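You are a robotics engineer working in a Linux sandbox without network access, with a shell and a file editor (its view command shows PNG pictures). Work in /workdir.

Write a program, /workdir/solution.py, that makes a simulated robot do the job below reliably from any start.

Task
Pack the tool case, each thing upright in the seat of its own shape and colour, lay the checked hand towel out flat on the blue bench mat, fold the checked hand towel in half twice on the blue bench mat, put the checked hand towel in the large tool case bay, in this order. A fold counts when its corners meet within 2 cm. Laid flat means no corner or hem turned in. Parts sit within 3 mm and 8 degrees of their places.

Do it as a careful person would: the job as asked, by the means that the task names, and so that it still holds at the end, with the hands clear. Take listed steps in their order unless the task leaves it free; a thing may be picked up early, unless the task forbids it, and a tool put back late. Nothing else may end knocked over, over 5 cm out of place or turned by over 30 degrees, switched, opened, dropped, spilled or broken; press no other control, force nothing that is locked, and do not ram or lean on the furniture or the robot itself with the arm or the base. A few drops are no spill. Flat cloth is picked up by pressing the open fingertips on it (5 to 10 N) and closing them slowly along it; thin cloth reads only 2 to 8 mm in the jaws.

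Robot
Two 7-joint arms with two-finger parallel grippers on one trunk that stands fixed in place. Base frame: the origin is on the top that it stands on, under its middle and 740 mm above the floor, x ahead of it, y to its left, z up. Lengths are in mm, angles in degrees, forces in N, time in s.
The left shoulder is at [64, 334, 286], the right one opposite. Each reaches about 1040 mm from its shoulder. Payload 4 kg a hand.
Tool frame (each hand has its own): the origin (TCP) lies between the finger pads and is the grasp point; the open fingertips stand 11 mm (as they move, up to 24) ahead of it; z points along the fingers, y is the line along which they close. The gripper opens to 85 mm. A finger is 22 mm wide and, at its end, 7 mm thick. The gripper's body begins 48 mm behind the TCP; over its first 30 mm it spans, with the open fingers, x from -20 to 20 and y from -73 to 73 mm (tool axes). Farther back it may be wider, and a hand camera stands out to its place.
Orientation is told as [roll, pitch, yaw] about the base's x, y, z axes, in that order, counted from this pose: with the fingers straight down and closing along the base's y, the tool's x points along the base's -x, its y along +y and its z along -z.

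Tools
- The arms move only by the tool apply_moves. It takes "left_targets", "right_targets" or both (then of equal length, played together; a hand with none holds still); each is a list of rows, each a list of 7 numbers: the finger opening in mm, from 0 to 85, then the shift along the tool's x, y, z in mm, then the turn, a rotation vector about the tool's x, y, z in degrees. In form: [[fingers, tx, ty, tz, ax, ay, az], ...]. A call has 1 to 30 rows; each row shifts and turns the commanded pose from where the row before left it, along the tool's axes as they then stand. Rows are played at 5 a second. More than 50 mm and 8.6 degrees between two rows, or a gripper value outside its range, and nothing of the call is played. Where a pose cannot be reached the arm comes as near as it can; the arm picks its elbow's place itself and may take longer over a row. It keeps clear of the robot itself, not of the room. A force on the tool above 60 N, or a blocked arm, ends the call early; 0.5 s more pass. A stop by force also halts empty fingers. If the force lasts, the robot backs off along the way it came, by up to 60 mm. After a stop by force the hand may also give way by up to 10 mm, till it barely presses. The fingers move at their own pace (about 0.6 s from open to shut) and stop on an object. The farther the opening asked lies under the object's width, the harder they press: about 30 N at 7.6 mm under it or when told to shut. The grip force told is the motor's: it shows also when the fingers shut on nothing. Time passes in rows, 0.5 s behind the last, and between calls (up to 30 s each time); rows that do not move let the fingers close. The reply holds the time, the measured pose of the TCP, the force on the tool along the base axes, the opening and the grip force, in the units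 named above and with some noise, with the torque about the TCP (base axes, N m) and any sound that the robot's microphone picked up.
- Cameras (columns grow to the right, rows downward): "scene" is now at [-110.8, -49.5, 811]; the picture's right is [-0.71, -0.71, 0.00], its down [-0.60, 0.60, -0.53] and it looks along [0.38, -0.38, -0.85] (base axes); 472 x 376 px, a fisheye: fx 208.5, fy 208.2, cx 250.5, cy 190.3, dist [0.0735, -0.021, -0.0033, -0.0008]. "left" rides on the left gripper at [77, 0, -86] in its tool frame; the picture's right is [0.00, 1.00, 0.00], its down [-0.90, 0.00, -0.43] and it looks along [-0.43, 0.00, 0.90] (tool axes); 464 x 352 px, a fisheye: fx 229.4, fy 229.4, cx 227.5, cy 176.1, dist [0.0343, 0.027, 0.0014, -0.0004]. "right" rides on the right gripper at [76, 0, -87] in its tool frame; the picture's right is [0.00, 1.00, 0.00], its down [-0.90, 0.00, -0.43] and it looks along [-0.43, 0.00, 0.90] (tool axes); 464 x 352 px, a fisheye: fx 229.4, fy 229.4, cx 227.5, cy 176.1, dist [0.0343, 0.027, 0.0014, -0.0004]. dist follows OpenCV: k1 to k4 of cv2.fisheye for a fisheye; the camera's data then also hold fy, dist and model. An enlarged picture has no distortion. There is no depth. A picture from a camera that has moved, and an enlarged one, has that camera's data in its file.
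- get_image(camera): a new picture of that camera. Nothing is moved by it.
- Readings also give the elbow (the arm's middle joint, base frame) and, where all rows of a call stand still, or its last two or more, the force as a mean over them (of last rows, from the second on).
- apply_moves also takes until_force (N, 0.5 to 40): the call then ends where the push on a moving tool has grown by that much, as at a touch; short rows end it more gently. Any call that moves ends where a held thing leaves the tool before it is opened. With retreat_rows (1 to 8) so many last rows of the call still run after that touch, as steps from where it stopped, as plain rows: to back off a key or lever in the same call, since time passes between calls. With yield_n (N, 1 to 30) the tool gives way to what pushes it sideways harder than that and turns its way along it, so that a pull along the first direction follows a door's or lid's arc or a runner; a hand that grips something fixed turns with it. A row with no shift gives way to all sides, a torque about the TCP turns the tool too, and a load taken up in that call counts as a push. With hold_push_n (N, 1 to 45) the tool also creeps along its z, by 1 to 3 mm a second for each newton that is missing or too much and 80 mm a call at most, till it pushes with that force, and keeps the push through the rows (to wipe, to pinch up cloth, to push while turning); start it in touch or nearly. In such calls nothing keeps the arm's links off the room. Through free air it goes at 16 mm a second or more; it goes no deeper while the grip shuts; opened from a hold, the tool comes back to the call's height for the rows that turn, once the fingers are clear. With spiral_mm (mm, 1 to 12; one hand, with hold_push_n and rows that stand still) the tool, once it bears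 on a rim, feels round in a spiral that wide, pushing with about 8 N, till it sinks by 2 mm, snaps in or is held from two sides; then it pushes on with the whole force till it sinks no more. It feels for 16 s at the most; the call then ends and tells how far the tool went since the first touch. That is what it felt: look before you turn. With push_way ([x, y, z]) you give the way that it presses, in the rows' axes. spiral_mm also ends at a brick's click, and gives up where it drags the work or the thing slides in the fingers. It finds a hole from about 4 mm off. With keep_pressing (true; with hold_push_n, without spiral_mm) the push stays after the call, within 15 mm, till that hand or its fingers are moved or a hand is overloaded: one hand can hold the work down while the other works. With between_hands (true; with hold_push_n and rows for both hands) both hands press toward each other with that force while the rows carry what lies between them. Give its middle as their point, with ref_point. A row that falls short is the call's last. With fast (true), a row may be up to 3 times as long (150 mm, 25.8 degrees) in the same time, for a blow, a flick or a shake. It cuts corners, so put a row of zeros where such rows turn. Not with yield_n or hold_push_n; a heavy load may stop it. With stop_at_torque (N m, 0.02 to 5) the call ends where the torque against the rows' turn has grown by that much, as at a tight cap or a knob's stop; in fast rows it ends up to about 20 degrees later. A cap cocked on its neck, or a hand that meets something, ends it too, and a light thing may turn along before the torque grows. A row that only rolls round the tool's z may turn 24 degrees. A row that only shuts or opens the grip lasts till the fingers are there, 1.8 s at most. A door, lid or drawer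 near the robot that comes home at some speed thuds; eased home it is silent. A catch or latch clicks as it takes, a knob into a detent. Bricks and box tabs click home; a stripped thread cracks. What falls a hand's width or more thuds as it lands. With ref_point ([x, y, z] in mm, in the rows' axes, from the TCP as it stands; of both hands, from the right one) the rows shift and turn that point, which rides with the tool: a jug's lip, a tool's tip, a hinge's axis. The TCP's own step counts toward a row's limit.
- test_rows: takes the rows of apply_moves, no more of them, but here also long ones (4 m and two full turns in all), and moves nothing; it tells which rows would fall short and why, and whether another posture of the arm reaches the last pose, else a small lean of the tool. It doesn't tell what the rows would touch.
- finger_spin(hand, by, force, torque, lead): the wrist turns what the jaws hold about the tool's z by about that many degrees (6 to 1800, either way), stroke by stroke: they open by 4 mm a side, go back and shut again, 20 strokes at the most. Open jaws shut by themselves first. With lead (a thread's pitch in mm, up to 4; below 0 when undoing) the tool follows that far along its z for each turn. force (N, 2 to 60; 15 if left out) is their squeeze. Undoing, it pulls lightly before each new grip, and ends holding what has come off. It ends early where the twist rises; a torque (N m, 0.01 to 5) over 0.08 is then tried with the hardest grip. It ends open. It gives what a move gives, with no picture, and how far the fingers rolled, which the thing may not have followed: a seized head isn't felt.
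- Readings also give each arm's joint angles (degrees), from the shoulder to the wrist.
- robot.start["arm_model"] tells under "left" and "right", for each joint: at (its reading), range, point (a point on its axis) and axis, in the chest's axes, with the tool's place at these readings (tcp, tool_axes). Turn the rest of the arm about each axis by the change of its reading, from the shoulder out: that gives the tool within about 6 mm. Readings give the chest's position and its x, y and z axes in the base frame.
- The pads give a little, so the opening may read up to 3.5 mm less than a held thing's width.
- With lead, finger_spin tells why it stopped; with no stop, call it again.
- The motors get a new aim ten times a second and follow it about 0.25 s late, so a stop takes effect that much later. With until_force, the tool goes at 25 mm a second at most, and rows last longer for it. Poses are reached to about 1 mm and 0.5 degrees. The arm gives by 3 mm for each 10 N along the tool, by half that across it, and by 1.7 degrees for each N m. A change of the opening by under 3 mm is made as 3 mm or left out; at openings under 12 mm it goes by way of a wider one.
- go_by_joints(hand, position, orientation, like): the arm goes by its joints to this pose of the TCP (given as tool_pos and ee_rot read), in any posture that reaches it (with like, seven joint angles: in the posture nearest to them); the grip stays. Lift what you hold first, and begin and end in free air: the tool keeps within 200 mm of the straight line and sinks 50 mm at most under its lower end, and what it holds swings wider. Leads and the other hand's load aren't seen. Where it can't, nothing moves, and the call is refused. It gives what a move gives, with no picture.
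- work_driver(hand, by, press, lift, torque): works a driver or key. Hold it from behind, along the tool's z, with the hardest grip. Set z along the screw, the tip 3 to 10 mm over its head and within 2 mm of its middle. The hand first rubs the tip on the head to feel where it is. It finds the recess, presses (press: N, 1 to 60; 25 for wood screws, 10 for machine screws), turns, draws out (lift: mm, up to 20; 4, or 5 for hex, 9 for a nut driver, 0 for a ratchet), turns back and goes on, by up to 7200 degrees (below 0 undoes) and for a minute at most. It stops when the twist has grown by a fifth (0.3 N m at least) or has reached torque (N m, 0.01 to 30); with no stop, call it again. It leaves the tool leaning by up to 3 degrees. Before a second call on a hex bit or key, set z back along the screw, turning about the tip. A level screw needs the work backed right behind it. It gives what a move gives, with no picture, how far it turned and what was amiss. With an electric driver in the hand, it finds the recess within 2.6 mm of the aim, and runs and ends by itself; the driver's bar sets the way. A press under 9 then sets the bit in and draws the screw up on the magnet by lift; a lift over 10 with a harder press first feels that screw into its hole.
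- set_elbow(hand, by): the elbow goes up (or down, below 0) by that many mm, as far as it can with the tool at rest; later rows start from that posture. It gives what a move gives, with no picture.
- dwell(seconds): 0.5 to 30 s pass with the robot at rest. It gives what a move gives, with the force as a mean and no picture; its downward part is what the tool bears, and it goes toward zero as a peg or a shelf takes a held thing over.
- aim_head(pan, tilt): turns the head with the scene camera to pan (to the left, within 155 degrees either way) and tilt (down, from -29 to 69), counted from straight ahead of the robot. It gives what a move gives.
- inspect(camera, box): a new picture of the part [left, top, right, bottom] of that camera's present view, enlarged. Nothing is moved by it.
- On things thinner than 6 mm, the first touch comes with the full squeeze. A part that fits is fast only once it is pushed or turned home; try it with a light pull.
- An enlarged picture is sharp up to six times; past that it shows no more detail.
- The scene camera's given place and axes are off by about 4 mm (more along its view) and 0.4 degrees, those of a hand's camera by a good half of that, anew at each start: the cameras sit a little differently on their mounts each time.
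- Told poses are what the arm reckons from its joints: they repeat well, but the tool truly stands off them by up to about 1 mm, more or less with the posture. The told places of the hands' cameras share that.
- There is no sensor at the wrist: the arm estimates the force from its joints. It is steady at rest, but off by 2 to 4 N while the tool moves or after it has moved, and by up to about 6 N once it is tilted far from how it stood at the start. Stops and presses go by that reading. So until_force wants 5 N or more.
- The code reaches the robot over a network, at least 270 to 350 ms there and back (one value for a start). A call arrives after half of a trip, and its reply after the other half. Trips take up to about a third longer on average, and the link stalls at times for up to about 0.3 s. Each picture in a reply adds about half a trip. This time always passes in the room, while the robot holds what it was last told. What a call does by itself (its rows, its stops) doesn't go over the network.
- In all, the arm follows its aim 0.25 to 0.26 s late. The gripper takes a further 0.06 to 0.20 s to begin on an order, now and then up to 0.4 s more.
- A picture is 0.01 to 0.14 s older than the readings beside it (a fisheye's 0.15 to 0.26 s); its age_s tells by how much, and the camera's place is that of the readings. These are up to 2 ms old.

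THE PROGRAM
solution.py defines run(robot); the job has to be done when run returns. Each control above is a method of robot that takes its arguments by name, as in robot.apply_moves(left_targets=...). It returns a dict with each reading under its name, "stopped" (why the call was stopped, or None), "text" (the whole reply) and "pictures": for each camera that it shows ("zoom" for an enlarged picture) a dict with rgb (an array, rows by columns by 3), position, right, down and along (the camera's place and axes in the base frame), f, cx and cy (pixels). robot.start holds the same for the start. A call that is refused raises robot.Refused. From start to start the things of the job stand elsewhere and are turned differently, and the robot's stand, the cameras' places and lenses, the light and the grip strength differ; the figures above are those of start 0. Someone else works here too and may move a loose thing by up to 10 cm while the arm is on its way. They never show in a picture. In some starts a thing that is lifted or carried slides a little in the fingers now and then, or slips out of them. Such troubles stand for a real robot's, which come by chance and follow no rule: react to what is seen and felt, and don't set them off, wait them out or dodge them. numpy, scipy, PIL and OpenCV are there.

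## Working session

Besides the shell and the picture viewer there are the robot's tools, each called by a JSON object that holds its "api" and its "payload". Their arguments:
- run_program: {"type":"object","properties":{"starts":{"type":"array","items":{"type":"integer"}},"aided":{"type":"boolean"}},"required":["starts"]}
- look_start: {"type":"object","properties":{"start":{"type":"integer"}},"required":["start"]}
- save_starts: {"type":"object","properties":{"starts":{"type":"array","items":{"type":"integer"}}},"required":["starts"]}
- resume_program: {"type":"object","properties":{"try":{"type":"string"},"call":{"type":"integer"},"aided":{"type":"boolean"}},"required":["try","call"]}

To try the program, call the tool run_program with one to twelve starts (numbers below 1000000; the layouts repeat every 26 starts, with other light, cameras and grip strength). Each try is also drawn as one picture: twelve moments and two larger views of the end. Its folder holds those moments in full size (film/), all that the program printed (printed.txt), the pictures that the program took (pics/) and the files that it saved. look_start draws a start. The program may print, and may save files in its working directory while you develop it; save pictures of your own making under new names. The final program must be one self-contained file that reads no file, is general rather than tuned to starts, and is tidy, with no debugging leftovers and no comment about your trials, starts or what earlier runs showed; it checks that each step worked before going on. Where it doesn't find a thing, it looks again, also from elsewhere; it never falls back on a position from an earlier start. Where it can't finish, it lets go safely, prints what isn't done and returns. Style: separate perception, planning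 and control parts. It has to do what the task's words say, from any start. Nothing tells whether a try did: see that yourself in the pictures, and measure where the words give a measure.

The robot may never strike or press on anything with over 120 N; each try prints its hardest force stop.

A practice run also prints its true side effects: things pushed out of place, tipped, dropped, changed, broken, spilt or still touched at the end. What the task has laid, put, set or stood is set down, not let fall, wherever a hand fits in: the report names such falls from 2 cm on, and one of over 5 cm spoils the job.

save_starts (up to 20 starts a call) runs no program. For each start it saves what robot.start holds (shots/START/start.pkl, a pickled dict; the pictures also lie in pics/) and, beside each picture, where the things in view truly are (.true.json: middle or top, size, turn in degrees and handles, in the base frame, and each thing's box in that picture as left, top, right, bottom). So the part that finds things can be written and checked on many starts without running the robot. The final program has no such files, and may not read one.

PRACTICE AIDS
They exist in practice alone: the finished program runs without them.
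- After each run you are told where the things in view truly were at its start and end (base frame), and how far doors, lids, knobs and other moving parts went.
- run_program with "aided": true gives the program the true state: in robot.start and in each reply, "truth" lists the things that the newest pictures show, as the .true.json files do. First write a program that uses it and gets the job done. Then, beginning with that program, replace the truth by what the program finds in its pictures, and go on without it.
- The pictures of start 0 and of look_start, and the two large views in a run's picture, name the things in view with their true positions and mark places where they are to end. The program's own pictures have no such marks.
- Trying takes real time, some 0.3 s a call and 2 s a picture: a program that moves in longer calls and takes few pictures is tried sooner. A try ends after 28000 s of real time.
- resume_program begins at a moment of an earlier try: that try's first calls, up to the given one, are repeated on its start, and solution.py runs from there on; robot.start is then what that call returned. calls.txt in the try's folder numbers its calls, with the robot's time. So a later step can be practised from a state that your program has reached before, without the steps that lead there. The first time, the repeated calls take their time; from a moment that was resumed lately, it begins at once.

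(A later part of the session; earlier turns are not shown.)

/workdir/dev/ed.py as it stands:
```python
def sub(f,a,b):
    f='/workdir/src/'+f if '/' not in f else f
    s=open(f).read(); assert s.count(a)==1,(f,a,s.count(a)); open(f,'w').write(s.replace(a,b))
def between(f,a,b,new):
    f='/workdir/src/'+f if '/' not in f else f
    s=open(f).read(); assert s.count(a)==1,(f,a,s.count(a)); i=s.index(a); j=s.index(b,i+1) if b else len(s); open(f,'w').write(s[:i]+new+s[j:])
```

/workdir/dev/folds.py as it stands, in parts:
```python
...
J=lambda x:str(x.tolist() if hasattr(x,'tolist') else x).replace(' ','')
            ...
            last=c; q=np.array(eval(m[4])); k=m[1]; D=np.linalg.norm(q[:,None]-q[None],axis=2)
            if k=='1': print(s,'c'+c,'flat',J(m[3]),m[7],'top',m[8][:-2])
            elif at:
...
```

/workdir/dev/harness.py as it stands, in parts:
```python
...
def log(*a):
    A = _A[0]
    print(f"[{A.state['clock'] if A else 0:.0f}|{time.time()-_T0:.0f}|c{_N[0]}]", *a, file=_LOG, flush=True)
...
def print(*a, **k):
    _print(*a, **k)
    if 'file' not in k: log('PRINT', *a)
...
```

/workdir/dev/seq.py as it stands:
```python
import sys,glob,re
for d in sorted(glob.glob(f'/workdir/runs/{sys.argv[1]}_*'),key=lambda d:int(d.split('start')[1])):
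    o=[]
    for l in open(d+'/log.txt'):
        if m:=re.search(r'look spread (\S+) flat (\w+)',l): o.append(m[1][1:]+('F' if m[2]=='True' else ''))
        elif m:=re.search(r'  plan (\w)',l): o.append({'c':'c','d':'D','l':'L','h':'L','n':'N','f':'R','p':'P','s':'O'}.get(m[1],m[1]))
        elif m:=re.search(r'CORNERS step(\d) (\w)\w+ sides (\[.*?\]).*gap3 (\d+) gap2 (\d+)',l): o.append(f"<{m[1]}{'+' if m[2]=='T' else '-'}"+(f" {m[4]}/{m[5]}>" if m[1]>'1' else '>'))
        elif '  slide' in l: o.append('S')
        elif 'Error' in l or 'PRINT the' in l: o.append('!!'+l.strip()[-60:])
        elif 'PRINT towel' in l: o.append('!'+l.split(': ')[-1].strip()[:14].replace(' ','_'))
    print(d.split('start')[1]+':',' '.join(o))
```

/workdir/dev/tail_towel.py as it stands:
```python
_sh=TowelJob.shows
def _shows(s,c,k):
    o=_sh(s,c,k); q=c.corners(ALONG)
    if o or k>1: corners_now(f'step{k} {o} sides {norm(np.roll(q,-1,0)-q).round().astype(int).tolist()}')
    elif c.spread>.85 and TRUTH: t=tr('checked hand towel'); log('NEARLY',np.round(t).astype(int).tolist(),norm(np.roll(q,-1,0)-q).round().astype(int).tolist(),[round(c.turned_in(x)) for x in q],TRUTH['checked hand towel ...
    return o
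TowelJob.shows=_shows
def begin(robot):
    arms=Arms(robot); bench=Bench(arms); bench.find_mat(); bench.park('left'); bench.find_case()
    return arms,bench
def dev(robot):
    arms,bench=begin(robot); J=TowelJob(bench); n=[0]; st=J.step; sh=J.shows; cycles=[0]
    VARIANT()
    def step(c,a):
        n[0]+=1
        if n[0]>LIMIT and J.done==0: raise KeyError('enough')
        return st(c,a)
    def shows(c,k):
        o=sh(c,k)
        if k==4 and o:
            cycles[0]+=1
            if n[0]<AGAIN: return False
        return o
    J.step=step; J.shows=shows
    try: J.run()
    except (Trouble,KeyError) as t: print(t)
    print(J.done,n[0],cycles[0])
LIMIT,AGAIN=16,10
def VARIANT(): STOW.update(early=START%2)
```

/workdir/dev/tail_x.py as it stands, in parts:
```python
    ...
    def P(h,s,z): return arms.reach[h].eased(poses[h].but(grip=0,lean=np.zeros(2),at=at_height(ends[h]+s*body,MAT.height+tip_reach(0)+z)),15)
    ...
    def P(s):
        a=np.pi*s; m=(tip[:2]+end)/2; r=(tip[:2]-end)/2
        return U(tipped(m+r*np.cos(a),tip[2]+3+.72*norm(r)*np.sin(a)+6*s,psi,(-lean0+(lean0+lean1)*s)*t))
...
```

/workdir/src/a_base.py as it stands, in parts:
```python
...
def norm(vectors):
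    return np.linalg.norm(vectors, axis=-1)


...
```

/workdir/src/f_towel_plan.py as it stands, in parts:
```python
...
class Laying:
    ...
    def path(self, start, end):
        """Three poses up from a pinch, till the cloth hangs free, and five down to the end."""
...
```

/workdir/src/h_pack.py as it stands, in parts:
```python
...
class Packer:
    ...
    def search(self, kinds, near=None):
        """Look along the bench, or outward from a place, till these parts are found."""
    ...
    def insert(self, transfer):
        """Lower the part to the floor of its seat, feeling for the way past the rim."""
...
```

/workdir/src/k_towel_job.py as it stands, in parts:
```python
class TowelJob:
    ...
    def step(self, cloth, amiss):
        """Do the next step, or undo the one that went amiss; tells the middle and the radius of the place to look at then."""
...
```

{"api": "run_program", "payload": {"starts": [0,1,3,4,5,7,8,9,10,11,17,18], "aided": true}}

```text
start 0: the program ran to its end; ended at 702 s after 356 calls; force stops 0; side effects: none; picture: runs/113_start0/film.png
truly, at the start (base frame, mm): solder reel middle [179.0, -442.0, 15.0], turned -141.0 degrees; signal finder middle [254.0, -512.0, 17.0], turned 32.0 degrees; flux tin middle [318.0, -644.0, 11.0], turned -67.0 degrees; aerial splitter middle [394.0, -606.0, 14.0], turned -60.0 degrees; fuse carton middle [450.0, -668.0, 12.0], turned -24.0 degrees; tape roll middle [467.0, -747.0, 10.0], turned -41.0 degrees; meter battery middle [501.0, -810.0, 9.0], turned -27.0 degrees; power adaptor middle [587.0, -825.0, 23.0], turned 40.0 degrees; checked hand towel middle [729.0, -229.0, 20.0], its own corners [[720.0, -305.0, 1.0], [607.0, -207.0, 2.0], [681.0, -145.0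, 23.0], [842.0, -226.0, 1.0]], 26% lying open; blue bench mat top [332.0, -269.0, 3.0], turned -45.0 degrees; large tool case bay top [552.0, -530.0, 5.0], turned -45.0 degrees
truly, at the end (base frame, mm): solder reel middle [179.0, -442.0, 15.0], turned -141.0 degrees; signal finder middle [254.0, -512.0, 17.0], turned 32.0 degrees; flux tin middle [318.0, -644.0, 11.0], turned -67.0 degrees; aerial splitter middle [394.0, -606.0, 14.0], turned -60.0 degrees; fuse carton middle [450.0, -668.0, 12.0], turned -24.0 degrees; tape roll middle [467.0, -747.0, 10.0], turned -41.0 degrees; meter battery middle [501.0, -810.0, 9.0], turned -27.0 degrees; power adaptor middle [587.0, -825.0, 23.0], turned 40.0 degrees; checked hand towel middle [344.0, -312.0, 12.0], its own corners [[573.0, -315.0, 22.0], [384.0, -471.0, 4.0], [126.0, -208.0, 23.0], [306.0, -348.0, 4.0]], 49% lying open; blue bench mat top [332.0, -269.0, 3.0], turned -45.0 degrees; large tool case bay top [552.0, -530.0, 5.0], turned -45.0 degrees
towel, to be laid flat: the fingers hold no cloth
'enough'
0 17 1

start 1: the program ran to its end; ended at 541 s after 269 calls; force stops 0; side effects: none; picture: runs/113_start1/film.png
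truly, at the start (base frame, mm): solder reel middle [183.0, -431.0, 15.0], turned -160.0 degrees; signal finder middle [272.0, -546.0, 17.0], turned 46.0 degrees; flux tin middle [234.0, -493.0, 11.0], turned 138.0 degrees; aerial splitter middle [393.0, -630.0, 14.0], turned 12.0 degrees; fuse carton middle [331.0, -584.0, 12.0], turned 70.0 degrees; tape roll middle [453.0, -687.0, 10.0], turned -71.0 degrees; meter battery middle [506.0, -786.0, 9.0], turned 42.0 degrees; power adaptor middle [582.0, -822.0, 23.0], turned 143.0 degrees; checked hand towel middle [736.0, -272.0, 18.0], its own corners [[732.0, -341.0, 1.0], [607.0, -272.0, 2.0], [673.0, -214.0, 22.0], [891.0, -256.0, 25.0]], 31% lying open; blue bench mat top [332.0, -269.0, 3.0], turned -45.0 degrees; large tool case bay top [552.0, -530.0, 5.0], turned -45.0 degrees; tool case middle [605.0, -583.0, 18.0], turned -45.0 degrees
truly, at the end (base frame, mm): solder reel middle [183.0, -431.0, 15.0], turned -160.0 degrees; signal finder middle [272.0, -546.0, 17.0], turned 46.0 degrees; flux tin middle [234.0, -493.0, 11.0], turned 138.0 degrees; aerial splitter middle [393.0, -630.0, 14.0], turned 12.0 degrees; fuse carton middle [331.0, -584.0, 12.0], turned 70.0 degrees; tape roll middle [453.0, -687.0, 10.0], turned -71.0 degrees; meter battery middle [506.0, -786.0, 9.0], turned 42.0 degrees; power adaptor middle [582.0, -822.0, 23.0], turned 143.0 degrees; checked hand towel middle [550.0, -528.0, 10.0], its own corners [[439.0, -547.0, 6.0], [441.0, -546.0, 8.0], [433.0, -531.0, 9.0], [437.0, -534.0, 11.0]], 27% lying open; blue bench mat top [332.0, -269.0, 3.0], turned -45.0 degrees; large tool case bay top [552.0, -530.0, 5.0], turned -45.0 degrees; tool case middle [605.0, -583.0,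 18.0], turned -45.0 degrees
5 12 1

start 3: the program ran to its end; ended at 787 s after 404 calls; force stops 0; side effects: none; picture: runs/113_start3/film.png
truly, at the start (base frame, mm): solder reel middle [172.0, -413.0, 15.0], turned -13.0 degrees; signal finder middle [259.0, -521.0, 17.0], turned 127.0 degrees; flux tin middle [306.0, -597.0, 11.0], turned 53.0 degrees; aerial splitter middle [379.0, -615.0, 14.0], turned -105.0 degrees; fuse carton middle [410.0, -684.0, 12.0], turned -62.0 degrees; tape roll middle [449.0, -745.0, 10.0], turned -56.0 degrees; meter battery middle [540.0, -761.0, 9.0], turned 41.0 degrees; power adaptor middle [590.0, -827.0, 23.0], turned 50.0 degrees; checked hand towel middle [703.0, -238.0, 23.0], its own corners [[706.0, -314.0, 1.0], [574.0, -245.0, 2.0], [639.0, -192.0, 8.0], [803.0, -220.0, 1.0]], 23% lying open; blue bench mat top [332.0, -269.0, 3.0], turned -45.0 degrees; large tool case bay top [552.0, -530.0, 5.0], turned -45.0 degrees; tool case middle [605.0, -583.0, 18.0], turned -45.0 degrees
truly, at the end (base frame, mm): solder reel middle [172.0, -413.0, 15.0], turned -13.0 degrees; signal finder middle [259.0, -521.0, 17.0], turned 127.0 degrees; flux tin middle [306.0, -597.0, 11.0], turned 53.0 degrees; aerial splitter middle [379.0, -615.0, 14.0], turned -105.0 degrees; fuse carton middle [411.0, -683.0, 12.0], turned -62.0 degrees; tape roll middle [449.0, -745.0, 10.0], turned -56.0 degrees; meter battery middle [540.0, -761.0, 9.0], turned 41.0 degrees; power adaptor middle [590.0, -827.0, 23.0], turned 50.0 degrees; checked hand towel middle [548.0, -532.0, 10.0], its own corners [[434.0, -543.0, 11.0], [435.0, -549.0, 10.0], [438.0, -542.0, 16.0], [438.0, -551.0, 12.0]], 26%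 lying open; blue bench mat top [332.0, -269.0, 3.0], turned -45.0 degrees; large tool case bay top [552.0, -530.0, 5.0], turned -45.0 degrees; tool case middle [605.0, -583.0, 18.0], turned -45.0 degrees
5 18 1

start 4: the program ran to its end; ended at 552 s after 269 calls; force stops 0; side effects: none; picture: runs/113_start4/film.png
truly, at the start (base frame, mm): solder reel middle [238.0, -555.0, 15.0], turned 25.0 degrees; signal finder middle [226.0, -458.0, 17.0], turned 139.0 degrees; flux tin middle [379.0, -594.0, 11.0], turned 162.0 degrees; aerial splitter middle [161.0, -483.0, 14.0], turned 138.0 degrees; fuse carton middle [413.0, -667.0, 12.0], turned 30.0 degrees; tape roll middle [446.0, -738.0, 10.0], turned -50.0 degrees; meter battery middle [519.0, -757.0, 9.0], turned 53.0 degrees; power adaptor middle [572.0, -847.0, 23.0], turned 123.0 degrees; checked hand towel middle [736.0, -211.0, 25.0], its own corners [[736.0, -271.0, 1.0], [607.0, -192.0, 2.0], [699.0, -164.0, 23.0], [861.0, -225.0, 52.0]], 21% lying open; blue bench mat top [332.0, -269.0, 3.0], turned -45.0 degrees; large tool case bay top [552.0, -530.0, 5.0], turned -45.0 degrees
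truly, at the end (base frame, mm): solder reel middle [238.0, -555.0, 15.0], turned 25.0 degrees; signal finder middle [226.0, -458.0, 17.0], turned 139.0 degrees; flux tin middle [379.0, -594.0, 11.0], turned 162.0 degrees; aerial splitter middle [161.0, -483.0, 14.0], turned 138.0 degrees; fuse carton middle [436.0, -652.0, 12.0], turned 31.0 degrees; tape roll middle [446.0, -738.0, 10.0], turned -50.0 degrees; meter battery middle [519.0, -757.0, 9.0], turned 53.0 degrees; power adaptor middle [572.0, -847.0, 23.0], turned 123.0 degrees; checked hand towel middle [548.0, -526.0, 11.0], its own corners [[436.0, -541.0, 10.0], [443.0, -544.0, 21.0], [437.0, -542.0, 6.0], [438.0, -544.0, 7.0]], 24% lying open; blue bench mat top [332.0, -269.0, 3.0], turned -45.0 degrees; large tool case bay top [552.0, -530.0, 5.0], turned -45.0 degrees; tool case middle [605.0, -583.0, 18.0], turned -45.0 degrees
5 12 1

start 5: the program ran to its end; ended at 723 s after 376 calls; force stops 0; side effects: none; picture: runs/113_start5/film.png
truly, at the start (base frame, mm): solder reel middle [184.0, -495.0, 15.0], turned 69.0 degrees; signal finder middle [256.0, -540.0, 17.0], turned 43.0 degrees; flux tin middle [287.0, -605.0, 11.0], turned -20.0 degrees; aerial splitter middle [351.0, -658.0, 14.0], turned 45.0 degrees; fuse carton middle [383.0, -687.0, 12.0], turned 138.0 degrees; tape roll middle [455.0, -695.0, 10.0], turned -132.0 degrees; meter battery middle [491.0, -750.0, 9.0], turned 70.0 degrees; power adaptor middle [558.0, -808.0, 23.0], turned 44.0 degrees; checked hand towel middle [696.0, -190.0, 22.0], its own corners [[689.0, -255.0, 1.0], [564.0, -183.0, 2.0], [660.0, -127.0, 1.0], [811.0, -204.0, 1.0]], 27% lying open; blue bench mat top [332.0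, -269.0, 3.0], turned -45.0 degrees; large tool case bay top [552.0, -530.0, 5.0], turned -45.0 degrees
truly, at the end (base frame, mm): solder reel middle [184.0, -495.0, 15.0], turned 69.0 degrees; signal finder middle [256.0, -540.0, 17.0], turned 43.0 degrees; tape roll middle [455.0, -695.0, 10.0], turned -132.0 degrees; meter battery middle [491.0, -750.0, 9.0], turned 70.0 degrees; power adaptor middle [558.0, -808.0, 23.0], turned 44.0 degrees; checked hand towel middle [501.0, -92.0, 4.0], its own corners [[342.0, -8.0, 7.0], [318.0, -7.0, 1.0], [543.0, -292.0, 4.0], [657.0, -219.0, 1.0]], 59% lying open; blue bench mat top [332.0, -269.0, 3.0], turned -45.0 degrees; large tool case bay top [552.0, -530.0, 5.0], turned -45.0 degrees
towel, to be laid flat: the fingers hold no cloth
towel, to be laid flat: the fingers hold no cloth
'enough'
0 17 0

start 7: the program ran to its end; ended at 730 s after 348 calls; force stops 0; side effects: none; picture: runs/113_start7/film.png
truly, at the start (base frame, mm): solder reel middle [269.0, -480.0, 15.0], turned -136.0 degrees; signal finder middle [169.0, -443.0, 17.0], turned 62.0 degrees; flux tin middle [335.0, -571.0, 11.0], turned 112.0 degrees; aerial splitter middle [393.0, -614.0, 14.0], turned 162.0 degrees; fuse carton middle [249.0, -544.0, 12.0], turned 48.0 degrees; tape roll middle [420.0, -700.0, 10.0], turned -11.0 degrees; meter battery middle [503.0, -800.0, 9.0], turned 165.0 degrees; power adaptor middle [588.0, -827.0, 23.0], turned 51.0 degrees; checked hand towel middle [713.0, -225.0, 22.0], its own corners [[693.0, -289.0, 1.0], [576.0, -203.0, 2.0], [685.0, -142.0, 8.0], [827.0, -214.0, 1.0]], 27% lying open; blue bench mat top [332.0, -269.0, 3.0], turned -45.0 degrees; large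 tool case bay top [552.0, -530.0, 5.0], turned -45.0 degrees; tool case middle [605.0, -583.0, 18.0], turned -45.0 degrees
truly, at the end (base frame, mm): solder reel middle [269.0, -480.0, 15.0], turned -136.0 degrees; signal finder middle [169.0, -443.0, 17.0], turned 62.0 degrees; flux tin middle [335.0, -571.0, 11.0], turned 112.0 degrees; aerial splitter middle [393.0, -614.0, 14.0], turned 162.0 degrees; fuse carton middle [249.0, -544.0, 12.0], turned 48.0 degrees; tape roll middle [420.0, -700.0, 10.0], turned -11.0 degrees; meter battery middle [503.0, -800.0, 9.0], turned 165.0 degrees; power adaptor middle [588.0, -827.0, 23.0], turned 51.0 degrees; checked hand towel middle [348.0, -258.0, 4.0], its own corners [[586.0, -302.0, 4.0], [391.0, -491.0, 4.0], [109.0, -213.0, 4.0], [306.0, -28.0, 4.0]], 100% lying open; blue bench mat top [332.0, -269.0, 3.0], turned -45.0 degrees; large tool case bay top [552.0, -530.0, 5.0], turned -45.0 degrees
'enough'
0 17 0

start 8: the program ran to its end; ended at 715 s after 352 calls; force stops 0; side effects: none; picture: runs/113_start8/film.png
truly, at the start (base frame, mm): solder reel middle [190.0, -445.0, 15.0], turned 143.0 degrees; signal finder middle [274.0, -539.0, 17.0], turned 69.0 degrees; flux tin middle [335.0, -586.0, 11.0], turned -45.0 degrees; aerial splitter middle [362.0, -642.0, 14.0], turned 67.0 degrees; fuse carton middle [428.0, -658.0, 12.0], turned -45.0 degrees; tape roll middle [467.0, -718.0, 10.0], turned -152.0 degrees; meter battery middle [534.0, -756.0, 9.0], turned 83.0 degrees; power adaptor middle [570.0, -815.0, 23.0], turned 37.0 degrees; checked hand towel middle [683.0, -213.0, 17.0], its own corners [[677.0, -291.0, 1.0], [551.0, -204.0, 2.0], [622.0, -146.0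, 10.0], [797.0, -165.0, -3.0]], 30% lying open; blue bench mat top [332.0, -269.0, 3.0], turned -45.0 degrees; large tool case bay top [552.0, -530.0, 5.0], turned -45.0 degrees; tool case middle [605.0, -583.0, 18.0], turned -45.0 degrees
truly, at the end (base frame, mm): solder reel middle [190.0, -445.0, 15.0], turned 143.0 degrees; signal finder middle [274.0, -539.0, 17.0], turned 69.0 degrees; flux tin middle [335.0, -586.0, 11.0], turned -45.0 degrees; aerial splitter middle [362.0, -642.0, 14.0], turned 67.0 degrees; fuse carton middle [428.0, -658.0, 12.0], turned -45.0 degrees; power adaptor middle [570.0, -815.0, 23.0], turned 37.0 degrees; checked hand towel middle [327.0, -152.0, 8.0], its own corners [[344.0, -263.0, 25.0], [360.0, -265.0, 7.0], [359.0, -264.0, 4.0], [340.0, -257.0, 10.0]], 26% lying open; blue bench mat top [332.0, -269.0, 3.0], turned -45.0 degrees; large tool case bay top [552.0, -530.0, 5.0], turned -45.0 degrees; lamp starter middle [-7.0, -78.0, 17.0], turned -45.0 degrees
'enough'
0 17 0

start 9: the program ran to its end; ended at 541 s after 260 calls; force stops 0; side effects: none; picture: runs/113_start9/film.png
truly, at the start (base frame, mm): solder reel middle [288.0, -554.0, 15.0], turned 153.0 degrees; signal finder middle [223.0, -499.0, 17.0], turned 45.0 degrees; flux tin middle [353.0, -568.0, 11.0], turned -50.0 degrees; aerial splitter middle [374.0, -643.0, 14.0], turned 58.0 degrees; fuse carton middle [423.0, -674.0, 12.0], turned -42.0 degrees; tape roll middle [443.0, -748.0, 10.0], turned -129.0 degrees; meter battery middle [543.0, -766.0, 9.0], turned -58.0 degrees; power adaptor middle [571.0, -840.0, 23.0], turned 57.0 degrees; checked hand towel middle [658.0, -225.0, 24.0], its own corners [[665.0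, -280.0, 1.0], [540.0, -219.0, 2.0], [615.0, -164.0, 42.0], [785.0, -229.0, 1.0]], 21% lying open; blue bench mat top [332.0, -269.0, 3.0], turned -45.0 degrees; large tool case bay top [552.0, -530.0, 5.0], turned -45.0 degrees; tool case middle [605.0, -583.0, 18.0], turned -45.0 degrees
truly, at the end (base frame, mm): solder reel middle [288.0, -554.0, 15.0], turned 153.0 degrees; signal finder middle [223.0, -499.0, 17.0], turned 45.0 degrees; flux tin middle [353.0, -568.0, 11.0], turned -50.0 degrees; aerial splitter middle [374.0, -643.0, 14.0], turned 58.0 degrees; fuse carton middle [423.0, -674.0, 12.0], turned -42.0 degrees; tape roll middle [443.0, -748.0, 10.0], turned -129.0 degrees; meter battery middle [543.0, -766.0, 9.0], turned -58.0 degrees; power adaptor middle [571.0, -840.0, 23.0], turned 57.0 degrees; checked hand towel middle [553.0, -526.0, 11.0], its own corners [[440.0, -543.0, 10.0], [447.0, -549.0, 12.0], [441.0, -542.0, 6.0], [442.0, -542.0, 8.0]], 24% lying open; blue bench mat top [332.0, -269.0, 3.0], turned -45.0 degrees; large tool case bay top [552.0, -530.0, 5.0], turned -45.0 degrees; tool case middle [605.0, -583.0, 18.0], turned -45.0 degrees
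towel, to be laid flat: the fingers hold no cloth
towel, to be laid flat: the fingers hold no cloth
5 12 1

start 10: the program ran to its end; ended at 691 s after 350 calls; force stops 0; side effects: none; picture: runs/113_start10/film.png
truly, at the start (base frame, mm): solder reel middle [204.0, -430.0, 15.0], turned 37.0 degrees; signal finder middle [255.0, -528.0, 17.0], turned 34.0 degrees; flux tin middle [347.0, -566.0, 11.0], turned -24.0 degrees; aerial splitter middle [331.0, -660.0, 14.0], turned -132.0 degrees; fuse carton middle [392.0, -722.0, 12.0], turned 119.0 degrees; tape roll middle [486.0, -718.0, 10.0], turned 55.0 degrees; meter battery middle [437.0, -632.0, 9.0], turned 139.0 degrees; power adaptor middle [558.0, -804.0, 23.0], turned 163.0 degrees; checked hand towel middle [674.0, -198.0, 19.0], its own corners [[642.0, -291.0, 3.0], [530.0, -177.0, 2.0], [631.0, -108.0, 1.0], [776.0, -199.0, 3.0]], 30% lying open; blue bench mat top [332.0, -269.0, 3.0], turned -45.0 degrees; large tool case bay top [552.0, -530.0, 5.0], turned -45.0 degrees
truly, at the end (base frame, mm): solder reel middle [204.0, -430.0, 15.0], turned 37.0 degrees; signal finder middle [255.0, -528.0, 17.0], turned 34.0 degrees; flux tin middle [347.0, -566.0, 11.0], turned -24.0 degrees; fuse carton middle [392.0, -722.0, 12.0], turned 119.0 degrees; tape roll middle [486.0, -718.0, 10.0], turned 55.0 degrees; meter battery middle [437.0, -632.0, 9.0], turned 139.0 degrees; power adaptor middle [558.0, -804.0, 23.0], turned 163.0 degrees; checked hand towel middle [494.0, -128.0, 9.0], its own corners [[671.0, -169.0, 3.0], [642.0, -226.0, 1.0], [427.0, 69.0, 3.0], [385.0, -85.0, 4.0]], 51% lying open; blue bench mat top [332.0, -269.0, 3.0], turned -45.0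 degrees; large tool case bay top [552.0, -530.0, 5.0], turned -45.0 degrees
towel, to be laid flat: it is not where it was
'enough'
0 17 0

start 11: the program ran to its end; ended at 891 s after 427 calls; force stops 0; side effects: none; picture: runs/113_start11/film.png
truly, at the start (base frame, mm): solder reel middle [158.0, -398.0, 15.0], turned -87.0 degrees; signal finder middle [244.0, -496.0, 17.0], turned -146.0 degrees; flux tin middle [294.0, -593.0, 11.0], turned 87.0 degrees; aerial splitter middle [350.0, -663.0, 14.0], turned 175.0 degrees; fuse carton middle [446.0, -667.0, 12.0], turned -23.0 degrees; tape roll middle [405.0, -725.0, 10.0], turned 139.0 degrees; meter battery middle [503.0, -777.0, 9.0], turned 119.0 degrees; power adaptor middle [574.0, -813.0, 23.0], turned 135.0 degrees; checked hand towel middle [736.0, -216.0, 22.0], its own corners [[737.0, -274.0, 1.0], [608.0, -202.0, 2.0], [688.0, -162.0, 14.0], [854.0, -257.0, 23.0]], 22% lying open; blue bench mat top [332.0, -269.0, 3.0], turned -45.0 degrees; large tool case bay top [552.0, -530.0, 5.0], turned -45.0 degrees
truly, at the end (base frame, mm): signal finder middle [244.0, -496.0, 17.0], turned -146.0 degrees; flux tin middle [294.0, -593.0, 11.0], turned 87.0 degrees; aerial splitter middle [350.0, -663.0, 14.0], turned 175.0 degrees; fuse carton middle [460.0, -654.0, 12.0], turned -24.0 degrees; tape roll middle [405.0, -725.0, 10.0], turned 138.0 degrees; meter battery middle [503.0, -777.0, 9.0], turned 119.0 degrees; power adaptor middle [574.0, -813.0, 23.0], turned 135.0 degrees; checked hand towel middle [548.0, -528.0, 10.0], its own corners [[433.0, -529.0, 9.0], [437.0, -530.0, 11.0], [436.0, -543.0, 6.0], [439.0, -540.0, 8.0]], 25% lying open; blue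 bench mat top [332.0, -269.0, 3.0], turned -45.0 degrees; large tool case bay top [552.0, -530.0, 5.0], turned -45.0 degrees; tool case middle [605.0, -583.0, 18.0], turned -45.0 degrees
5 20 1

start 17: the program ran to its end; ended at 740 s after 367 calls; force stops 0; side effects: none; picture: runs/113_start17/film.png
truly, at the start (base frame, mm): solder reel middle [159.0, -451.0, 15.0], turned 137.0 degrees; signal finder middle [213.0, -491.0, 17.0], turned -139.0 degrees; flux tin middle [288.0, -569.0, 11.0], turned 16.0 degrees; aerial splitter middle [326.0, -650.0, 14.0], turned -45.0 degrees; fuse carton middle [386.0, -610.0, 12.0], turned -111.0 degrees; tape roll middle [469.0, -723.0, 10.0], turned -30.0 degrees; meter battery middle [494.0, -800.0, 9.0], turned -104.0 degrees; power adaptor middle [559.0, -858.0, 23.0], turned -26.0 degrees; checked hand towel middle [715.0, -250.0, 17.0], its own corners [[706.0, -314.0, 1.0], [596.0, -224.0, 1.0], [638.0, -197.0, 25.0], [821.0, -236.0, 2.0]], 27% lying open; blue bench mat top [332.0, -269.0, 3.0], turned -45.0 degrees; large tool case bay top [552.0, -530.0, 5.0], turned -45.0 degrees
truly, at the end (base frame, mm): solder reel middle [159.0, -451.0, 15.0], turned 137.0 degrees; signal finder middle [213.0, -491.0, 17.0], turned -139.0 degrees; flux tin middle [288.0, -569.0, 11.0], turned 16.0 degrees; aerial splitter middle [326.0, -650.0, 14.0], turned -45.0 degrees; fuse carton middle [386.0, -610.0, 12.0], turned -111.0 degrees; checked hand towel middle [327.0, -147.0, 9.0], its own corners [[348.0, -268.0, 4.0], [343.0, -263.0, 19.0], [349.0, -251.0, 4.0], [358.0, -246.0, 5.0]], 27% lying open; blue bench mat top [332.0, -269.0, 3.0], turned -45.0 degrees; large tool case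 bay top [552.0, -530.0, 5.0], turned -45.0 degrees; lamp starter middle [-7.0, -78.0, 17.0], turned -45.0 degrees
'enough'
0 18 1

start 18: the program ran to its end; ended at 717 s after 357 calls; force stops 0; side effects: none; picture: runs/113_start18/film.png
truly, at the start (base frame, mm): solder reel middle [144.0, -467.0, 15.0], turned 69.0 degrees; signal finder middle [316.0, -567.0, 17.0], turned 70.0 degrees; flux tin middle [210.0, -493.0, 11.0], turned -139.0 degrees; aerial splitter middle [532.0, -749.0, 14.0], turned 147.0 degrees; fuse carton middle [381.0, -638.0, 12.0], turned 40.0 degrees; tape roll middle [435.0, -717.0, 10.0], turned -55.0 degrees; meter battery middle [493.0, -798.0, 9.0], turned -108.0 degrees; power adaptor middle [591.0, -820.0, 23.0], turned 50.0 degrees; checked hand towel middle [649.0, -187.0, 21.0], its own corners [[639.0, -249.0, 1.0], [526.0, -161.0, 2.0], [628.0, -120.0, 40.0], [738.0, -275.0, 3.0]], 25% lying open; blue bench mat top [332.0, -269.0, 3.0], turned -45.0 degrees; large tool case bay top [552.0, -530.0, 5.0], turned -45.0 degrees
truly, at the end (base frame, mm): solder reel middle [144.0, -467.0, 15.0], turned 69.0 degrees; signal finder middle [316.0, -567.0, 17.0], turned 70.0 degrees; flux tin middle [210.0, -493.0, 11.0], turned -139.0 degrees; aerial splitter middle [532.0, -749.0, 14.0], turned 147.0 degrees; fuse carton middle [381.0, -638.0, 12.0], turned 40.0 degrees; tape roll middle [435.0, -717.0, 10.0], turned -55.0 degrees; meter battery middle [493.0, -798.0, 9.0], turned -108.0 degrees; power adaptor middle [591.0, -820.0, 23.0], turned 50.0 degrees; checked hand towel middle [459.0, -133.0, 3.0], its own corners [[687.0, -191.0, 1.0], [493.0, -371.0, 4.0], [227.0, -74.0, 4.0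], [421.0, 95.0, 1.0]], 97% lying open; blue bench mat top [332.0, -269.0, 3.0], turned -45.0 degrees; large tool case bay top [552.0, -530.0, 5.0], turned -45.0 degrees
'enough'
0 17 1
```

```bash
cd /workdir; python3 dev/folds.py 113; python3 dev/seq.py 113
```

```text
0 c150 flat [389,275,391,273] 1.0 top 14
0: .25 c .46 D .55 L .95 R !the_fingers_ho .98 R .95 S .00F <1+> .00F <2+ 0/0> .52 <3+ 8/1> .26 <4+ 7/6> <3- 7/6> P .35 L .49 L .55 c .36 D .55 D .57 L .49
1: .29 c .42 c .53 D .39 c .51 D .56 L .90 R .88 S .98F <1+> .99F <2+ 0/0> .51 <3+ 2/1> .26 <4+ 10/9> .24 <5+ 17/17>
3: .22 c .49 D .55 L .86 R .84 N .96 R .97 O .84 L .86 R .95 S .00 D .60 L .97 R .93 S .00F <1+> .99F <2+ 0/0> .51 <3+ 18/12> .26 <4+ 13/13> .24 <5+ 10/9>
4: .23 c .39 c .40 L .96 R .95 S .00F <1+> .95 <2- 0/0> R .95 S .00F <1+> .00F <2+ 0/0> .51 <3+ 12/4> .26 <4+ 17/8> .22 <5+ 16/8>
5: .27 c .57 D .58 L .90 R !the_fingers_ho .90 R .78 L .80 R .80 L .81 R .79 L .69 L .59 L .48 L .49 D .46 L .58 L !the_fingers_ho .58
7: .26 c .48 D .55 L .81 R .88 S .99F <1+> .99F <2+ 0/0> .51 <3+ 7/3> .29 <4- 32/32> <3- 32/32> P .60 D .55 L .98 R .95 S .99 N .97 R .91 S .00
8: .28 c .39 c .57 L .66 L .77 L .88 R .87 S .93 N .90 R .94 S .99 O .85 R .97 S .00F <1+> .98F <2+ 0/0> .50 <3+ 8/4> .27 <4- 26/22> <3- 26/22>
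9: .21 c !the_fingers_ho .21 c .45 D !the_fingers_ho .45 c .55 L .74 L .95 R .95 S .00F <1+> .01F <2+ 0/0> .52 <3+ 2/2> .26 <4+ 13/11> .23 <5+ 11/9>
10: .29 c .50 D .54 L !it_is_not_wher .54 c .30 c .46 L .87 R .90 S .00F <1+> .99F <2+ 0/0> .51 <3+ 7/4> .31 <4- 67/67> <3- 67/67> P .39 L .35 c .39 L .52 L .50
11: .22 c .53 D .54 L .81 R .90 S .98F <1+> .99F <2+ 0/0> .50 <3+ 3/2> .30 <4- 39/38> <3- 39/38> P .57 L .73 L .96 R .90 S .98 N .96 R .92 S .99F <1+> .99F <2+ 0/0> .51 <3+ 2/2> .26 <4+ 13/13> .25 <5+ 15/14>
17: .26 c .47 D .54 L .92 R .92 S .01F <1+> .01F <2+ 0/0> .52 <3+ 2/1> .26 <4+ 11/10> <3- 11/10> P .29 c .44 D .55 L .97 R .93 S .02F <1+> .02F <2+ 0/0> .52 <3+ 13/4> .27 <4- 27/24> <3- 27/24>
18: .23 c .40 D .52 D .56 L .84 R .90 S .99F <1+> .99F <2+ 0/0> .50 <3+ 4/3> .27 <4+ 15/12> <3- 15/12> P .44 D .54 L .95 R .94 S .99 N .97 R .94Traceback (most recent call last):
  File "/workdir/dev/folds.py", line 21, in <module>
    outer=np.array([i in TOP for i in range(4)]); o=[np.flatnonzero((left==a)&(outer==b))[0] for a,b in((0,1),(0,0),(1,0),(1,1))]
                         ^^^
NameError: name 'TOP' is not defined
```

```bash
cd /workdir; grep -n "_shows\|corners_now" dev/towel_trace.py | cut -c1-330; grep -h "CORNERS" runs/113_start1/log.txt | cut -c1-200
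```

```text
12:def corners_now(tag=''):
[368|574|c190] CORNERS step1 True sides [385, 270, 388, 272] [[229, -73, 10], [227, 199, 4], [618, 198, 4], [619, -75, 4]] gap3 0 gap2 0 open 0.99 top 11.0
[405|614|c209] CORNERS step2 True sides [388, 271, 390, 272] [[224, -75, 5], [223, 203, 4], [620, 203, 4], [620, -74, 4]] gap3 0 gap2 0 open 0.99 top 9.0
[447|683|c229] CORNERS step3 True sides [389, 137, 399, 138] [[227, 39, 7], [228, 40, 5], [625, 39, 5], [625, 39, 6]] gap3 2 gap2 1 open 0.54 top 16.0
[497|797|c251] CORNERS step4 True sides [201, 139, 201, 138] [[428, 54, 4], [436, 59, 4], [437, 53, 8], [435, 54, 10]] gap3 10 gap2 9 open 0.26 top 19.0
[541|919|c269] CORNERS step5 True sides [152, 189, 120, 184] [[697, -80, 6], [698, -78, 8], [681, -73, 9], [686, -72, 11]] gap3 17 gap2 17 open 0.27 top 26.0
```

```bash
cd /workdir; cat > /tmp/e.py <<'E'
import sys; sys.path.insert(0,'/workdir/dev')
from ed import *
sub('/workdir/dev/folds.py',"k=m[1];","k=str(int(m[1])-1);")
sub('/workdir/dev/folds.py',"if k=='1': print(s,'c'+c,'flat',J(m[3]),m[7],'top',m[8][:-2])","if k in '01': print(s,'c'+c,'flat' if k=='0' else 'iron '+m[2],J(m[3]),J(q[np.lexsort((q[:,1]>50,q[:,0]>425)),2]),'top',m[8][:-2])")
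sub('/workdir/dev/tail_towel.py','k==4','k==5')
between('/workdir/dev/tail_towel.py','LIMIT,AGAIN=',None,'''LIMIT,AGAIN=21,14
def VARIANT(): pass
''')
E
python3 /tmp/e.py; python3 dev/folds.py 113 | cut -c1-150
```

```text
0 c150 flat [389,275,391,273] [14,4,4,4] top 14
0 c168 iron T [388,275,392,272] [11,4,4,4] top 11
0 c188  F1 T [397,137,396,140] w [2.8,2.8] top [226,41,16] [621,38,6] bottom-top [0,0,-8] [-1,1,-2] gap 8 z 16
0 c210   F2 T [200,138,202,141] w [3.2,6.5] gathered 24 23 top [434,57,7] next [0,-1,-1] [0,1,-3] [-5,-3,-3] GAP 7 z 19
1 c190 flat [385,270,388,272] [10,4,4,4] top 11
1 c209 iron T [388,271,390,272] [5,4,4,4] top 9
1 c229  F1 T [389,137,399,138] w [2.7,2.3] top [227,39,7] [625,39,6] bottom-top [1,1,-2] [0,0,-1] gap 2 z 16
1 c251   F2 T [201,139,201,138] w [2.7,4.7] gathered 27 24 top [435,54,10] next [2,-1,-2] [1,5,-6] [-7,0,-6] GAP 10 z 19
1 c269   BAY T [152,189,120,184] w [33.9,6.6] top [686,-72,11] next [-5,-1,-2] [12,-6,-3] [11,-8,-5] GAP 18 z 26
3 c321 flat [384,276,392,275] [16,6,4,19] top 19
3 c341 iron T [388,274,388,272] [16,6,4,16] top 17
3 c363  F1 T [397,141,392,138] w [2.9,2.4] top [234,50,18] [625,41,5] bottom-top [-8,-9,-14] [-2,0,-1] gap 18 z 18
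3 c386   F2 T [205,140,201,138] w [4.0,4.8] gathered 27 26 top [426,44,14] next [8,8,-5] [5,7,-6] [-3,2,-6] GAP 13 z 31
3 c404   BAY T [133,195,138,188] w [33.9,7.7] top [693,-74,16] next [6,-6,-4] [-2,-4,-5] [3,-7,-6] GAP 10 z 29
4 c132 flat [387,275,391,273] [10,4,15,4] top 15
4 c152 iron F [384,269,388,252] [11,1,13,4] top 13
4 c186 flat [387,275,392,273] [6,4,13,4] top 13
4 c206 iron T [389,274,393,271] [6,4,13,4] top 13
4 c228  F1 T [395,139,397,137] w [2.7,2.7] top [227,41,12] [621,45,15] bottom-top [-1,2,-2] [3,-3,-11] gap 12 z 15
4 c251   F2 T [200,142,202,139] w [3.1,4.1] gathered 28 24 top [426,56,19] next [5,-6,-10] [7,0,-15] [0,-4,-15] GAP 17 z 19
4 c269   BAY T [133,197,134,167] w [34.0,8.2] top [698,-71,21] next [-7,-2,-11] [-4,-3,-14] [-6,-2,-15] GAP 16 z 42
7 c133 flat [386,273,387,273] [4,4,21,8] top 21
7 c153 iron T [391,270,389,272] [4,4,11,4] top 13
7 c173  F1 T [399,137,391,137] w [2.7,2.4] top [228,40,5] [622,40,15] bottom-top [-2,2,-1] [2,0,-7] gap 7 z 17
7 c196   F2 F [197,168,226,136] w [4.8,2.4] gathered 28 10 top [429,59,13] next [42,71,-6] [14,87,-9] [-2,-9,-7] GAP 97 z 34
8 c289 flat [390,274,390,272] [4,4,20,7] top 20
8 c310 iron T [384,271,387,271] [4,4,17,4] top 17
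8 c330  F1 T [392,139,385,135] w [2.2,2.2] top [230,40,8] [624,46,19] bottom-top [-4,2,-1] [0,-3,-8] gap 8 z 19
8 c352   F2 F [211,142,199,139] w [3.3,4.1] gathered 27 25 top [429,57,25] next [13,10,-18] [12,10,-21] [-7,1,-15] GAP 26 z 33
9 c181 flat [392,276,390,274] [4,4,5,4] top 12
9 c200 iron T [392,276,390,274] [4,4,4,4] top 12
9 c220  F1 T [398,139,398,138] w [2.6,2.6] top [226,42,5] [623,46,10] bottom-top [1,2,-1] [2,2,-1] gap 2 z 12
9 c242   F2 T [201,141,201,138] w [3.8,4.8] gathered 28 27 top [434,66,10] next [1,-5,-2] [-1,-6,-5] [-6,-10,-6] GAP 13 z 18
9 c260   BAY T [133,193,131,184] w [33.9,6.4] top [705,-68,12] next [-9,-1,-2] [-9,1,-4] [-9,1,-6] GAP 11 z 36
10 c181 flat [386,272,390,274] [11,4,4,6] top 12
10 c202 iron T [384,271,392,272] [9,4,4,7] top 12
10 c223  F1 T [395,139,396,136] w [2.9,2.6] top [228,44,10] [625,43,8] bottom-top [-3,0,-6] [-4,2,-2] gap 7 z 22
10 c245   F2 F [196,187,225,139] w [1.9,2.9] gathered 31 9 top [431,55,4] next [40,113,8] [25,62,6] [0,20,0] GAP 120 z 38
11 c133 flat [385,272,384,270] [4,4,5,4] top 12
11 c153 iron T [387,271,388,272] [4,4,4,4] top 10
11 c173  F1 T [390,136,390,137] w [2.9,2.9] top [226,41,7] [624,39,7] bottom-top [1,1,-2] [1,2,-1] gap 3 z 14
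11 c195   F2 F [194,174,228,136] w [4.4,2.5] gathered 29 27 top [433,61,5] next [34,65,4] [10,95,-1] [-4,-5,-1] GAP 101 z 33
11 c346 flat [382,274,388,271] [4,4,4,4] top 13
11 c367 iron T [385,272,390,270] [4,4,4,4] top 9
11 c387  F1 T [389,138,395,137] w [2.5,2.9] top [226,41,5] [622,41,5] bottom-top [2,1,-1] [2,1,0] gap 2 z 10
11 c409   F2 T [203,141,198,137] w [2.9,3.6] gathered 32 26 top [428,53,9] next [6,2,-1] [0,2,-4] [-6,-3,-4] GAP 13 z 24
11 c427   BAY T [153,193,131,181] w [33.6,6.8] top [684,-68,11] next [-4,-2,-2] [8,-5,-3] [8,-10,-5] GAP 15 z 30
17 c130 flat [394,275,388,274] [4,15,4,4] top 15
17 c149 iron T [390,273,396,275] [4,9,4,4] top 10
17 c169  F1 T [398,139,396,139] w [2.4,2.8] top [227,45,5] [625,47,6] bottom-top [0,1,-1] [0,1,-2] gap 2 z 12
17 c191   F2 T [201,138,201,139] w [2.8,4.8] gathered 29 25 top [435,61,9] next [2,0,-2] [-1,2,-4] [-8,-3,-5] GAP 11 z 19
17 c305 flat [392,276,396,275] [11,4,19,4] top 19
17 c325 iron T [391,277,397,274] [12,4,17,4] top 17
17 c345  F1 T [398,139,399,140] w [2.4,2.4] top [227,48,13] [621,49,19] bottom-top [0,-1,-1] [4,-2,-12] gap 13 z 19
17 c367   F2 F [204,153,195,136] w [2.0,4.8] gathered 27 25 top [428,60,19] next [7,0,-15] [-2,22,-14] [-4,13,-15] GAP 26 z 31
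18 c153 flat [387,272,385,276] [4,4,7,4] top 12
18 c174 iron T [386,270,390,275] [4,4,6,4] top 11
18 c194  F1 T [393,136,388,140] w [2.8,3.2] top [225,39,5] [623,33,8] bottom-top [2,1,-1] [3,0,-3] gap 4 z 14
18 c216   F2 T [202,146,201,137] w [4.1,4.1] gathered 25 23 top [433,49,13] next [3,-1,-6] [2,11,-9] [-6,6,-9] GAP 14 z 18
```

```bash
cd /workdir; cat > dev/curl.py <<'E'
import sys,glob,re,numpy as np
for d in sorted(glob.glob(f'/workdir/runs/{sys.argv[1]}_*'),key=lambda d:int(d.split('start')[1])):
    seq=[]; act=''; lastq=None
    for l in open(d+'/log.txt'):
        if m:=re.search(r' plan (\w+)[ ,]*(\w+)? ?.*worth',l): act={'corner':'c','diagonal':'D','hem':'L','far':'R','near':'N','side':'O','peel':'P','heap':'H'}[m[1]]
        elif ' slide ' in l and 'view' not in l and 'e[' not in l: act='S'
        elif 'smooth_corners' in l: act='i'
        elif m:=re.search(r'view look\S* right (\[\[.*\]\]) open (\S+)',l):
            q=np.array(eval(m[1]))
            if act: seq.append((act,q,float(m[2])))
            act=''
    for i,(a,q,o) in enumerate(seq):
        if a=='i':
            order=np.lexsort((q[:,1]>50,q[:,0]>425))
            print(d.split('start')[1],' '.join(f"{b}{str(p[order,2].tolist()).replace(' ','')}" for b,p,_ in seq[max(0,i-3):i+1]))
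E
python3 dev/curl.py 113; grep -h "smooth_corners" runs/113_start17/log.txt | grep -v "hover\|touch<\|lift_off" | cut -c1-420 | tail -2
```

```text
0 R[16,5,4,4] R[15,1,4,1] S[14,4,4,4] i[11,4,4,4]
1 L[16,4,4,12] R[11,1,4,1] S[10,4,4,4] i[5,4,4,4]
3 L[27,4,5,22] R[19,3,4,11] S[16,6,4,19] i[16,6,4,16]
4 L[7,4,4,4] R[10,1,15,1] S[10,4,15,4] i[11,1,13,4]
4 i[11,1,13,4] R[6,1,13,1] S[6,4,13,4] i[6,4,13,4]
7 L[6,7,28,4] R[4,1,22,9] S[4,4,21,8] i[4,4,11,4]
8 O[17,12,5,15] R[7,3,21,4] S[4,4,20,7] i[4,4,17,4]
9 L[4,6,4,4] R[4,1,4,2] S[4,4,5,4] i[4,4,4,4]
10 L[4,2,4,1] R[8,1,4,5] S[11,4,4,6] i[9,4,4,7]
11 L[4,7,5,4] R[4,1,6,1] S[4,4,5,4] i[4,4,4,4]
11 N[4,4,7,4] R[4,1,4,1] S[4,4,4,4] i[4,4,4,4]
17 L[9,25,24,7] R[4,4,6,1] S[4,15,4,4] i[4,9,4,4]
17 L[15,4,33,4] R[11,1,24,1] S[11,4,19,4] i[12,4,17,4]
18 L[4,4,11,4] R[4,1,7,11] S[4,4,7,4] i[4,4,6,4]
[620|1011|c311] smooth_corners<step l [249.1 -57.4  20.9 135.7   0.6  -0.1  56. ] e[ 1.4  0.3 -3.6  0. ] w66.4 gf5.6 F[0.8 0.6 8. ] j[91, 51, 15, 84, -16, 46, 20] el43 r [608.9 194.8  23.7 316.   -0.3  -0.1  56. ] e[-1.  -1.  -0.8  0.2] w57.2 gf4.2 F[-2.5 -2.8 10.9] j[4, 47, 1, 93, -1, 40, 88] el41 
[637|1034|c318] smooth_corners<step l [245.8 186.9  23.5 226.1   0.8  -0.1  56. ] e[ 3.3 -2.2 -1.2 -0.4] w56.8 gf1.6 F[ 2.8 -2.2  8.2] j[78, 45, 33, 108, -38, 38, -23] el117 r [610.6 -49.8  23.8 225.6  -0.6   0.8  56. ] e[-1.1  1.6 -0.8  0. ] w55.2 gf4.3 F[-3.7  3.1 12.1] j[-13, 37, 16, 123, -26, 24, 49] el-56 
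```

```bash
cd /workdir; cat > dev/f2.py <<'E'
import sys,glob,re,numpy as np
J=lambda x:str(x.tolist() if hasattr(x,'tolist') else x).replace(' ','')
rows=[]
for r in sys.argv[1:]:
  for d in sorted(glob.glob(f'/workdir/runs/{r}_*'),key=lambda d:int(d.split('start')[1])):
    at=[]; P=[]; strip=None
    for l in open(d+'/log.txt'):
        if m:=re.search(r' AT across (\w+) (\[\[.*\]\]) (.*)',l): at.append((m[1],np.array(eval(m[2])),eval(m[3])))
        elif m:=re.search(r'\] press<fold_across .* r \[(.*?)\] e.*F\[(.*?)\]',l): P=np.array(m[1].split(),float)
        elif m:=re.search(r'\|c(\d+)\] CORNERS step(\d) (\w)\w+ sides (\[.*?\]) (\[\[.*\]\]) gap3',l):
            q=np.array(eval(m[5]))
            if len(at)>4:
                D=np.linalg.norm(q[:,None]-q[None],axis=2).max()
                rows.append((D,f"{d.split('/')[-1]}:{m[1]} gap {D:.0f} off-centre {P[0]-strip[:,0].mean():.1f} depth {P[1]-strip[:,1].mean():.0f} z {P[2]:.1f} R "+' '.join(f'{a[2][1][0]}/{a[2][1][1]}' for a in at[2:6])+' L '+' '.join(f'{a[2][0][0]}' for a in at[:6:2])))
            at=[]; strip=q
for _,s in sorted(rows): print(s)
E
python3 dev/f2.py 111 113; sed -n '/^def dev/,$p' dev/t_f2.py | head -50
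```

```text
113_start0:210 gap 7 off-centre -0.6 depth 10 z 27.7 R 6.8/12 6.8/11 6.8/11 6.8/11 L 3.2 3.2 3.2
113_start1:251 gap 10 off-centre 0.9 depth 13 z 27.8 R 5.1/42 4.7/42 4.7/42 4.7/42 L 3.1 2.7 2.7
113_start17:191 gap 11 off-centre 0.2 depth 10 z 27.8 R 5.2/39 4.8/39 4.8/39 4.8/39 L 2.8 2.8 2.8
111_start18:233 gap 12 off-centre 3.4 depth 6 z 27.6 R 6.0/14 4.8/22 4.8/21 4.8/22 L 4.1 3.6 3.6
111_start3:175 gap 12 off-centre -0.1 depth 9 z 27.7 R 7.2/8 4.5/23 4.5/23 4.5/23 L 4.0 3.2 3.2
111_start7:368 gap 12 off-centre -1.8 depth 8 z 27.5 R 6.5/9 5.1/6 5.1/7 5.1/6 L 4.1 3.1 3.1
113_start3:386 gap 13 off-centre -0.3 depth 8 z 27.6 R 6.4/5 6.1/4 6.1/4 5.6/4 L 6.1 4.0 4.0
113_start9:242 gap 13 off-centre 0.8 depth 12 z 28.2 R 6.4/16 6.1/15 6.1/15 4.8/45 L 4.5 4.5 4.5
111_start7:174 gap 13 off-centre 0.9 depth 8 z 27.6 R 6.5/12 4.1/28 4.1/28 4.1/28 L 3.1 3.1 3.1
113_start11:409 gap 13 off-centre -0.3 depth 12 z 27.9 R 3.2/41 3.2/41 3.2/41 3.2/41 L 5.1 4.8 2.9
113_start18:216 gap 14 off-centre 3.2 depth 9 z 27.3 R 6.0/10 3.6/22 3.6/21 3.6/22 L 7.1 4.1 4.1
111_start9:175 gap 15 off-centre 0.1 depth 9 z 28.1 R 5.1/10 4.5/6 4.8/7 4.8/7 L 4.5 3.5 3.5
113_start4:251 gap 17 off-centre 0.6 depth 12 z 27.6 R 3.7/27 3.1/27 3.1/27 3.1/27 L 3.7 3.1 3.1
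111_start2:364 gap 17 off-centre 1.6 depth 10 z 27.6 R 6.0/8 3.5/23 3.5/22 3.5/23 L 4.8 3.5 3.5
111_start17:193 gap 20 off-centre 1.0 depth 7 z 27.9 R 4.4/38 4.4/39 4.4/39 4.4/39 L 2.8 2.8 2.8
111_start11:237 gap 22 off-centre 4.2 depth 11 z 27.6 R 5.1/8 4.4/5 4.4/5 4.4/5 L 4.4 4.0 4.0
111_start0:195 gap 24 off-centre 0.9 depth -1 z 27.8 R 4.5/30 4.5/30 4.5/30 4.5/30 L 4.0 2.8 2.8
111_start6:364 gap 25 off-centre 7.6 depth 2 z 28.0 R 3.9/37 3.9/38 3.9/38 3.9/37 L 3.9 3.9 3.7
113_start17:367 gap 26 off-centre 1.4 depth 11 z 28.1 R 6.4/23 6.0/22 4.8/39 4.8/38 L 2.8 2.0 2.0
113_start8:352 gap 26 off-centre -2.0 depth 10 z 28.0 R 6.7/11 3.7/4 3.7/3 3.3/3 L 3.3 3.3 3.3
111_start9:386 gap 27 off-centre 1.7 depth 8 z 28.0 R 4.8/45 4.8/45 4.8/44 4.8/44 L 3.8 3.8 3.8
111_start0:372 gap 33 off-centre 1.2 depth 7 z 27.8 R 5.2/5 3.2/30 3.2/30 3.2/30 L 3.5 3.2 3.2
111_start19:230 gap 45 off-centre 2.1 depth 7 z 27.7 R 2.9/32 2.3/33 2.3/33 2.3/33 L 2.1 1.6 1.6
111_start17:348 gap 54 off-centre 0.9 depth 9 z 27.8 R 3.2/12 2.8/10 2.8/10 2.8/10 L 2.0 2.0 2.0
111_start3:331 gap 92 off-centre 0.1 depth 9 z 27.7 R 2.4/23 2.4/23 2.4/23 2.4/22 L 6.1 4.8 4.8
111_start6:248 gap 92 off-centre -0.6 depth 6 z 28.2 R 3.9/7 2.3/38 2.3/38 2.3/38 L 4.4 3.9 3.9
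111_start16:278 gap 93 off-centre 0.9 depth 6 z 27.4 R 5.6/5 2.4/23 2.4/24 2.4/24 L 3.8 3.1 3.1
111_start20:347 gap 95 off-centre -0.4 depth 6 z 27.5 R 5.6/5 2.4/24 2.4/24 2.4/24 L 3.8 3.5 3.5
113_start7:196 gap 97 off-centre 3.2 depth 12 z 27.7 R 5.1/4 2.4/28 2.4/28 2.4/28 L 4.8 4.8 4.8
113_start11:195 gap 101 off-centre 3.0 depth 13 z 28.0 R 4.0/8 2.5/41 2.5/40 2.5/40 L 4.8 4.8 4.8
113_start10:245 gap 120 off-centre 0.9 depth 8 z 27.8 R 3.8/7 2.9/4 2.9/4 2.9/4 L 3.2 1.9 1.9
def dev(robot):
    arms,bench=resumed(robot); H=TowelHands(bench)
    c=H.look(np.array([425.,130]),220.); corners_now('strip')
    fold2(H,c,o=36,push=12)
    c=H.look(np.array([330.,130]),140.); corners_now('packet')
```

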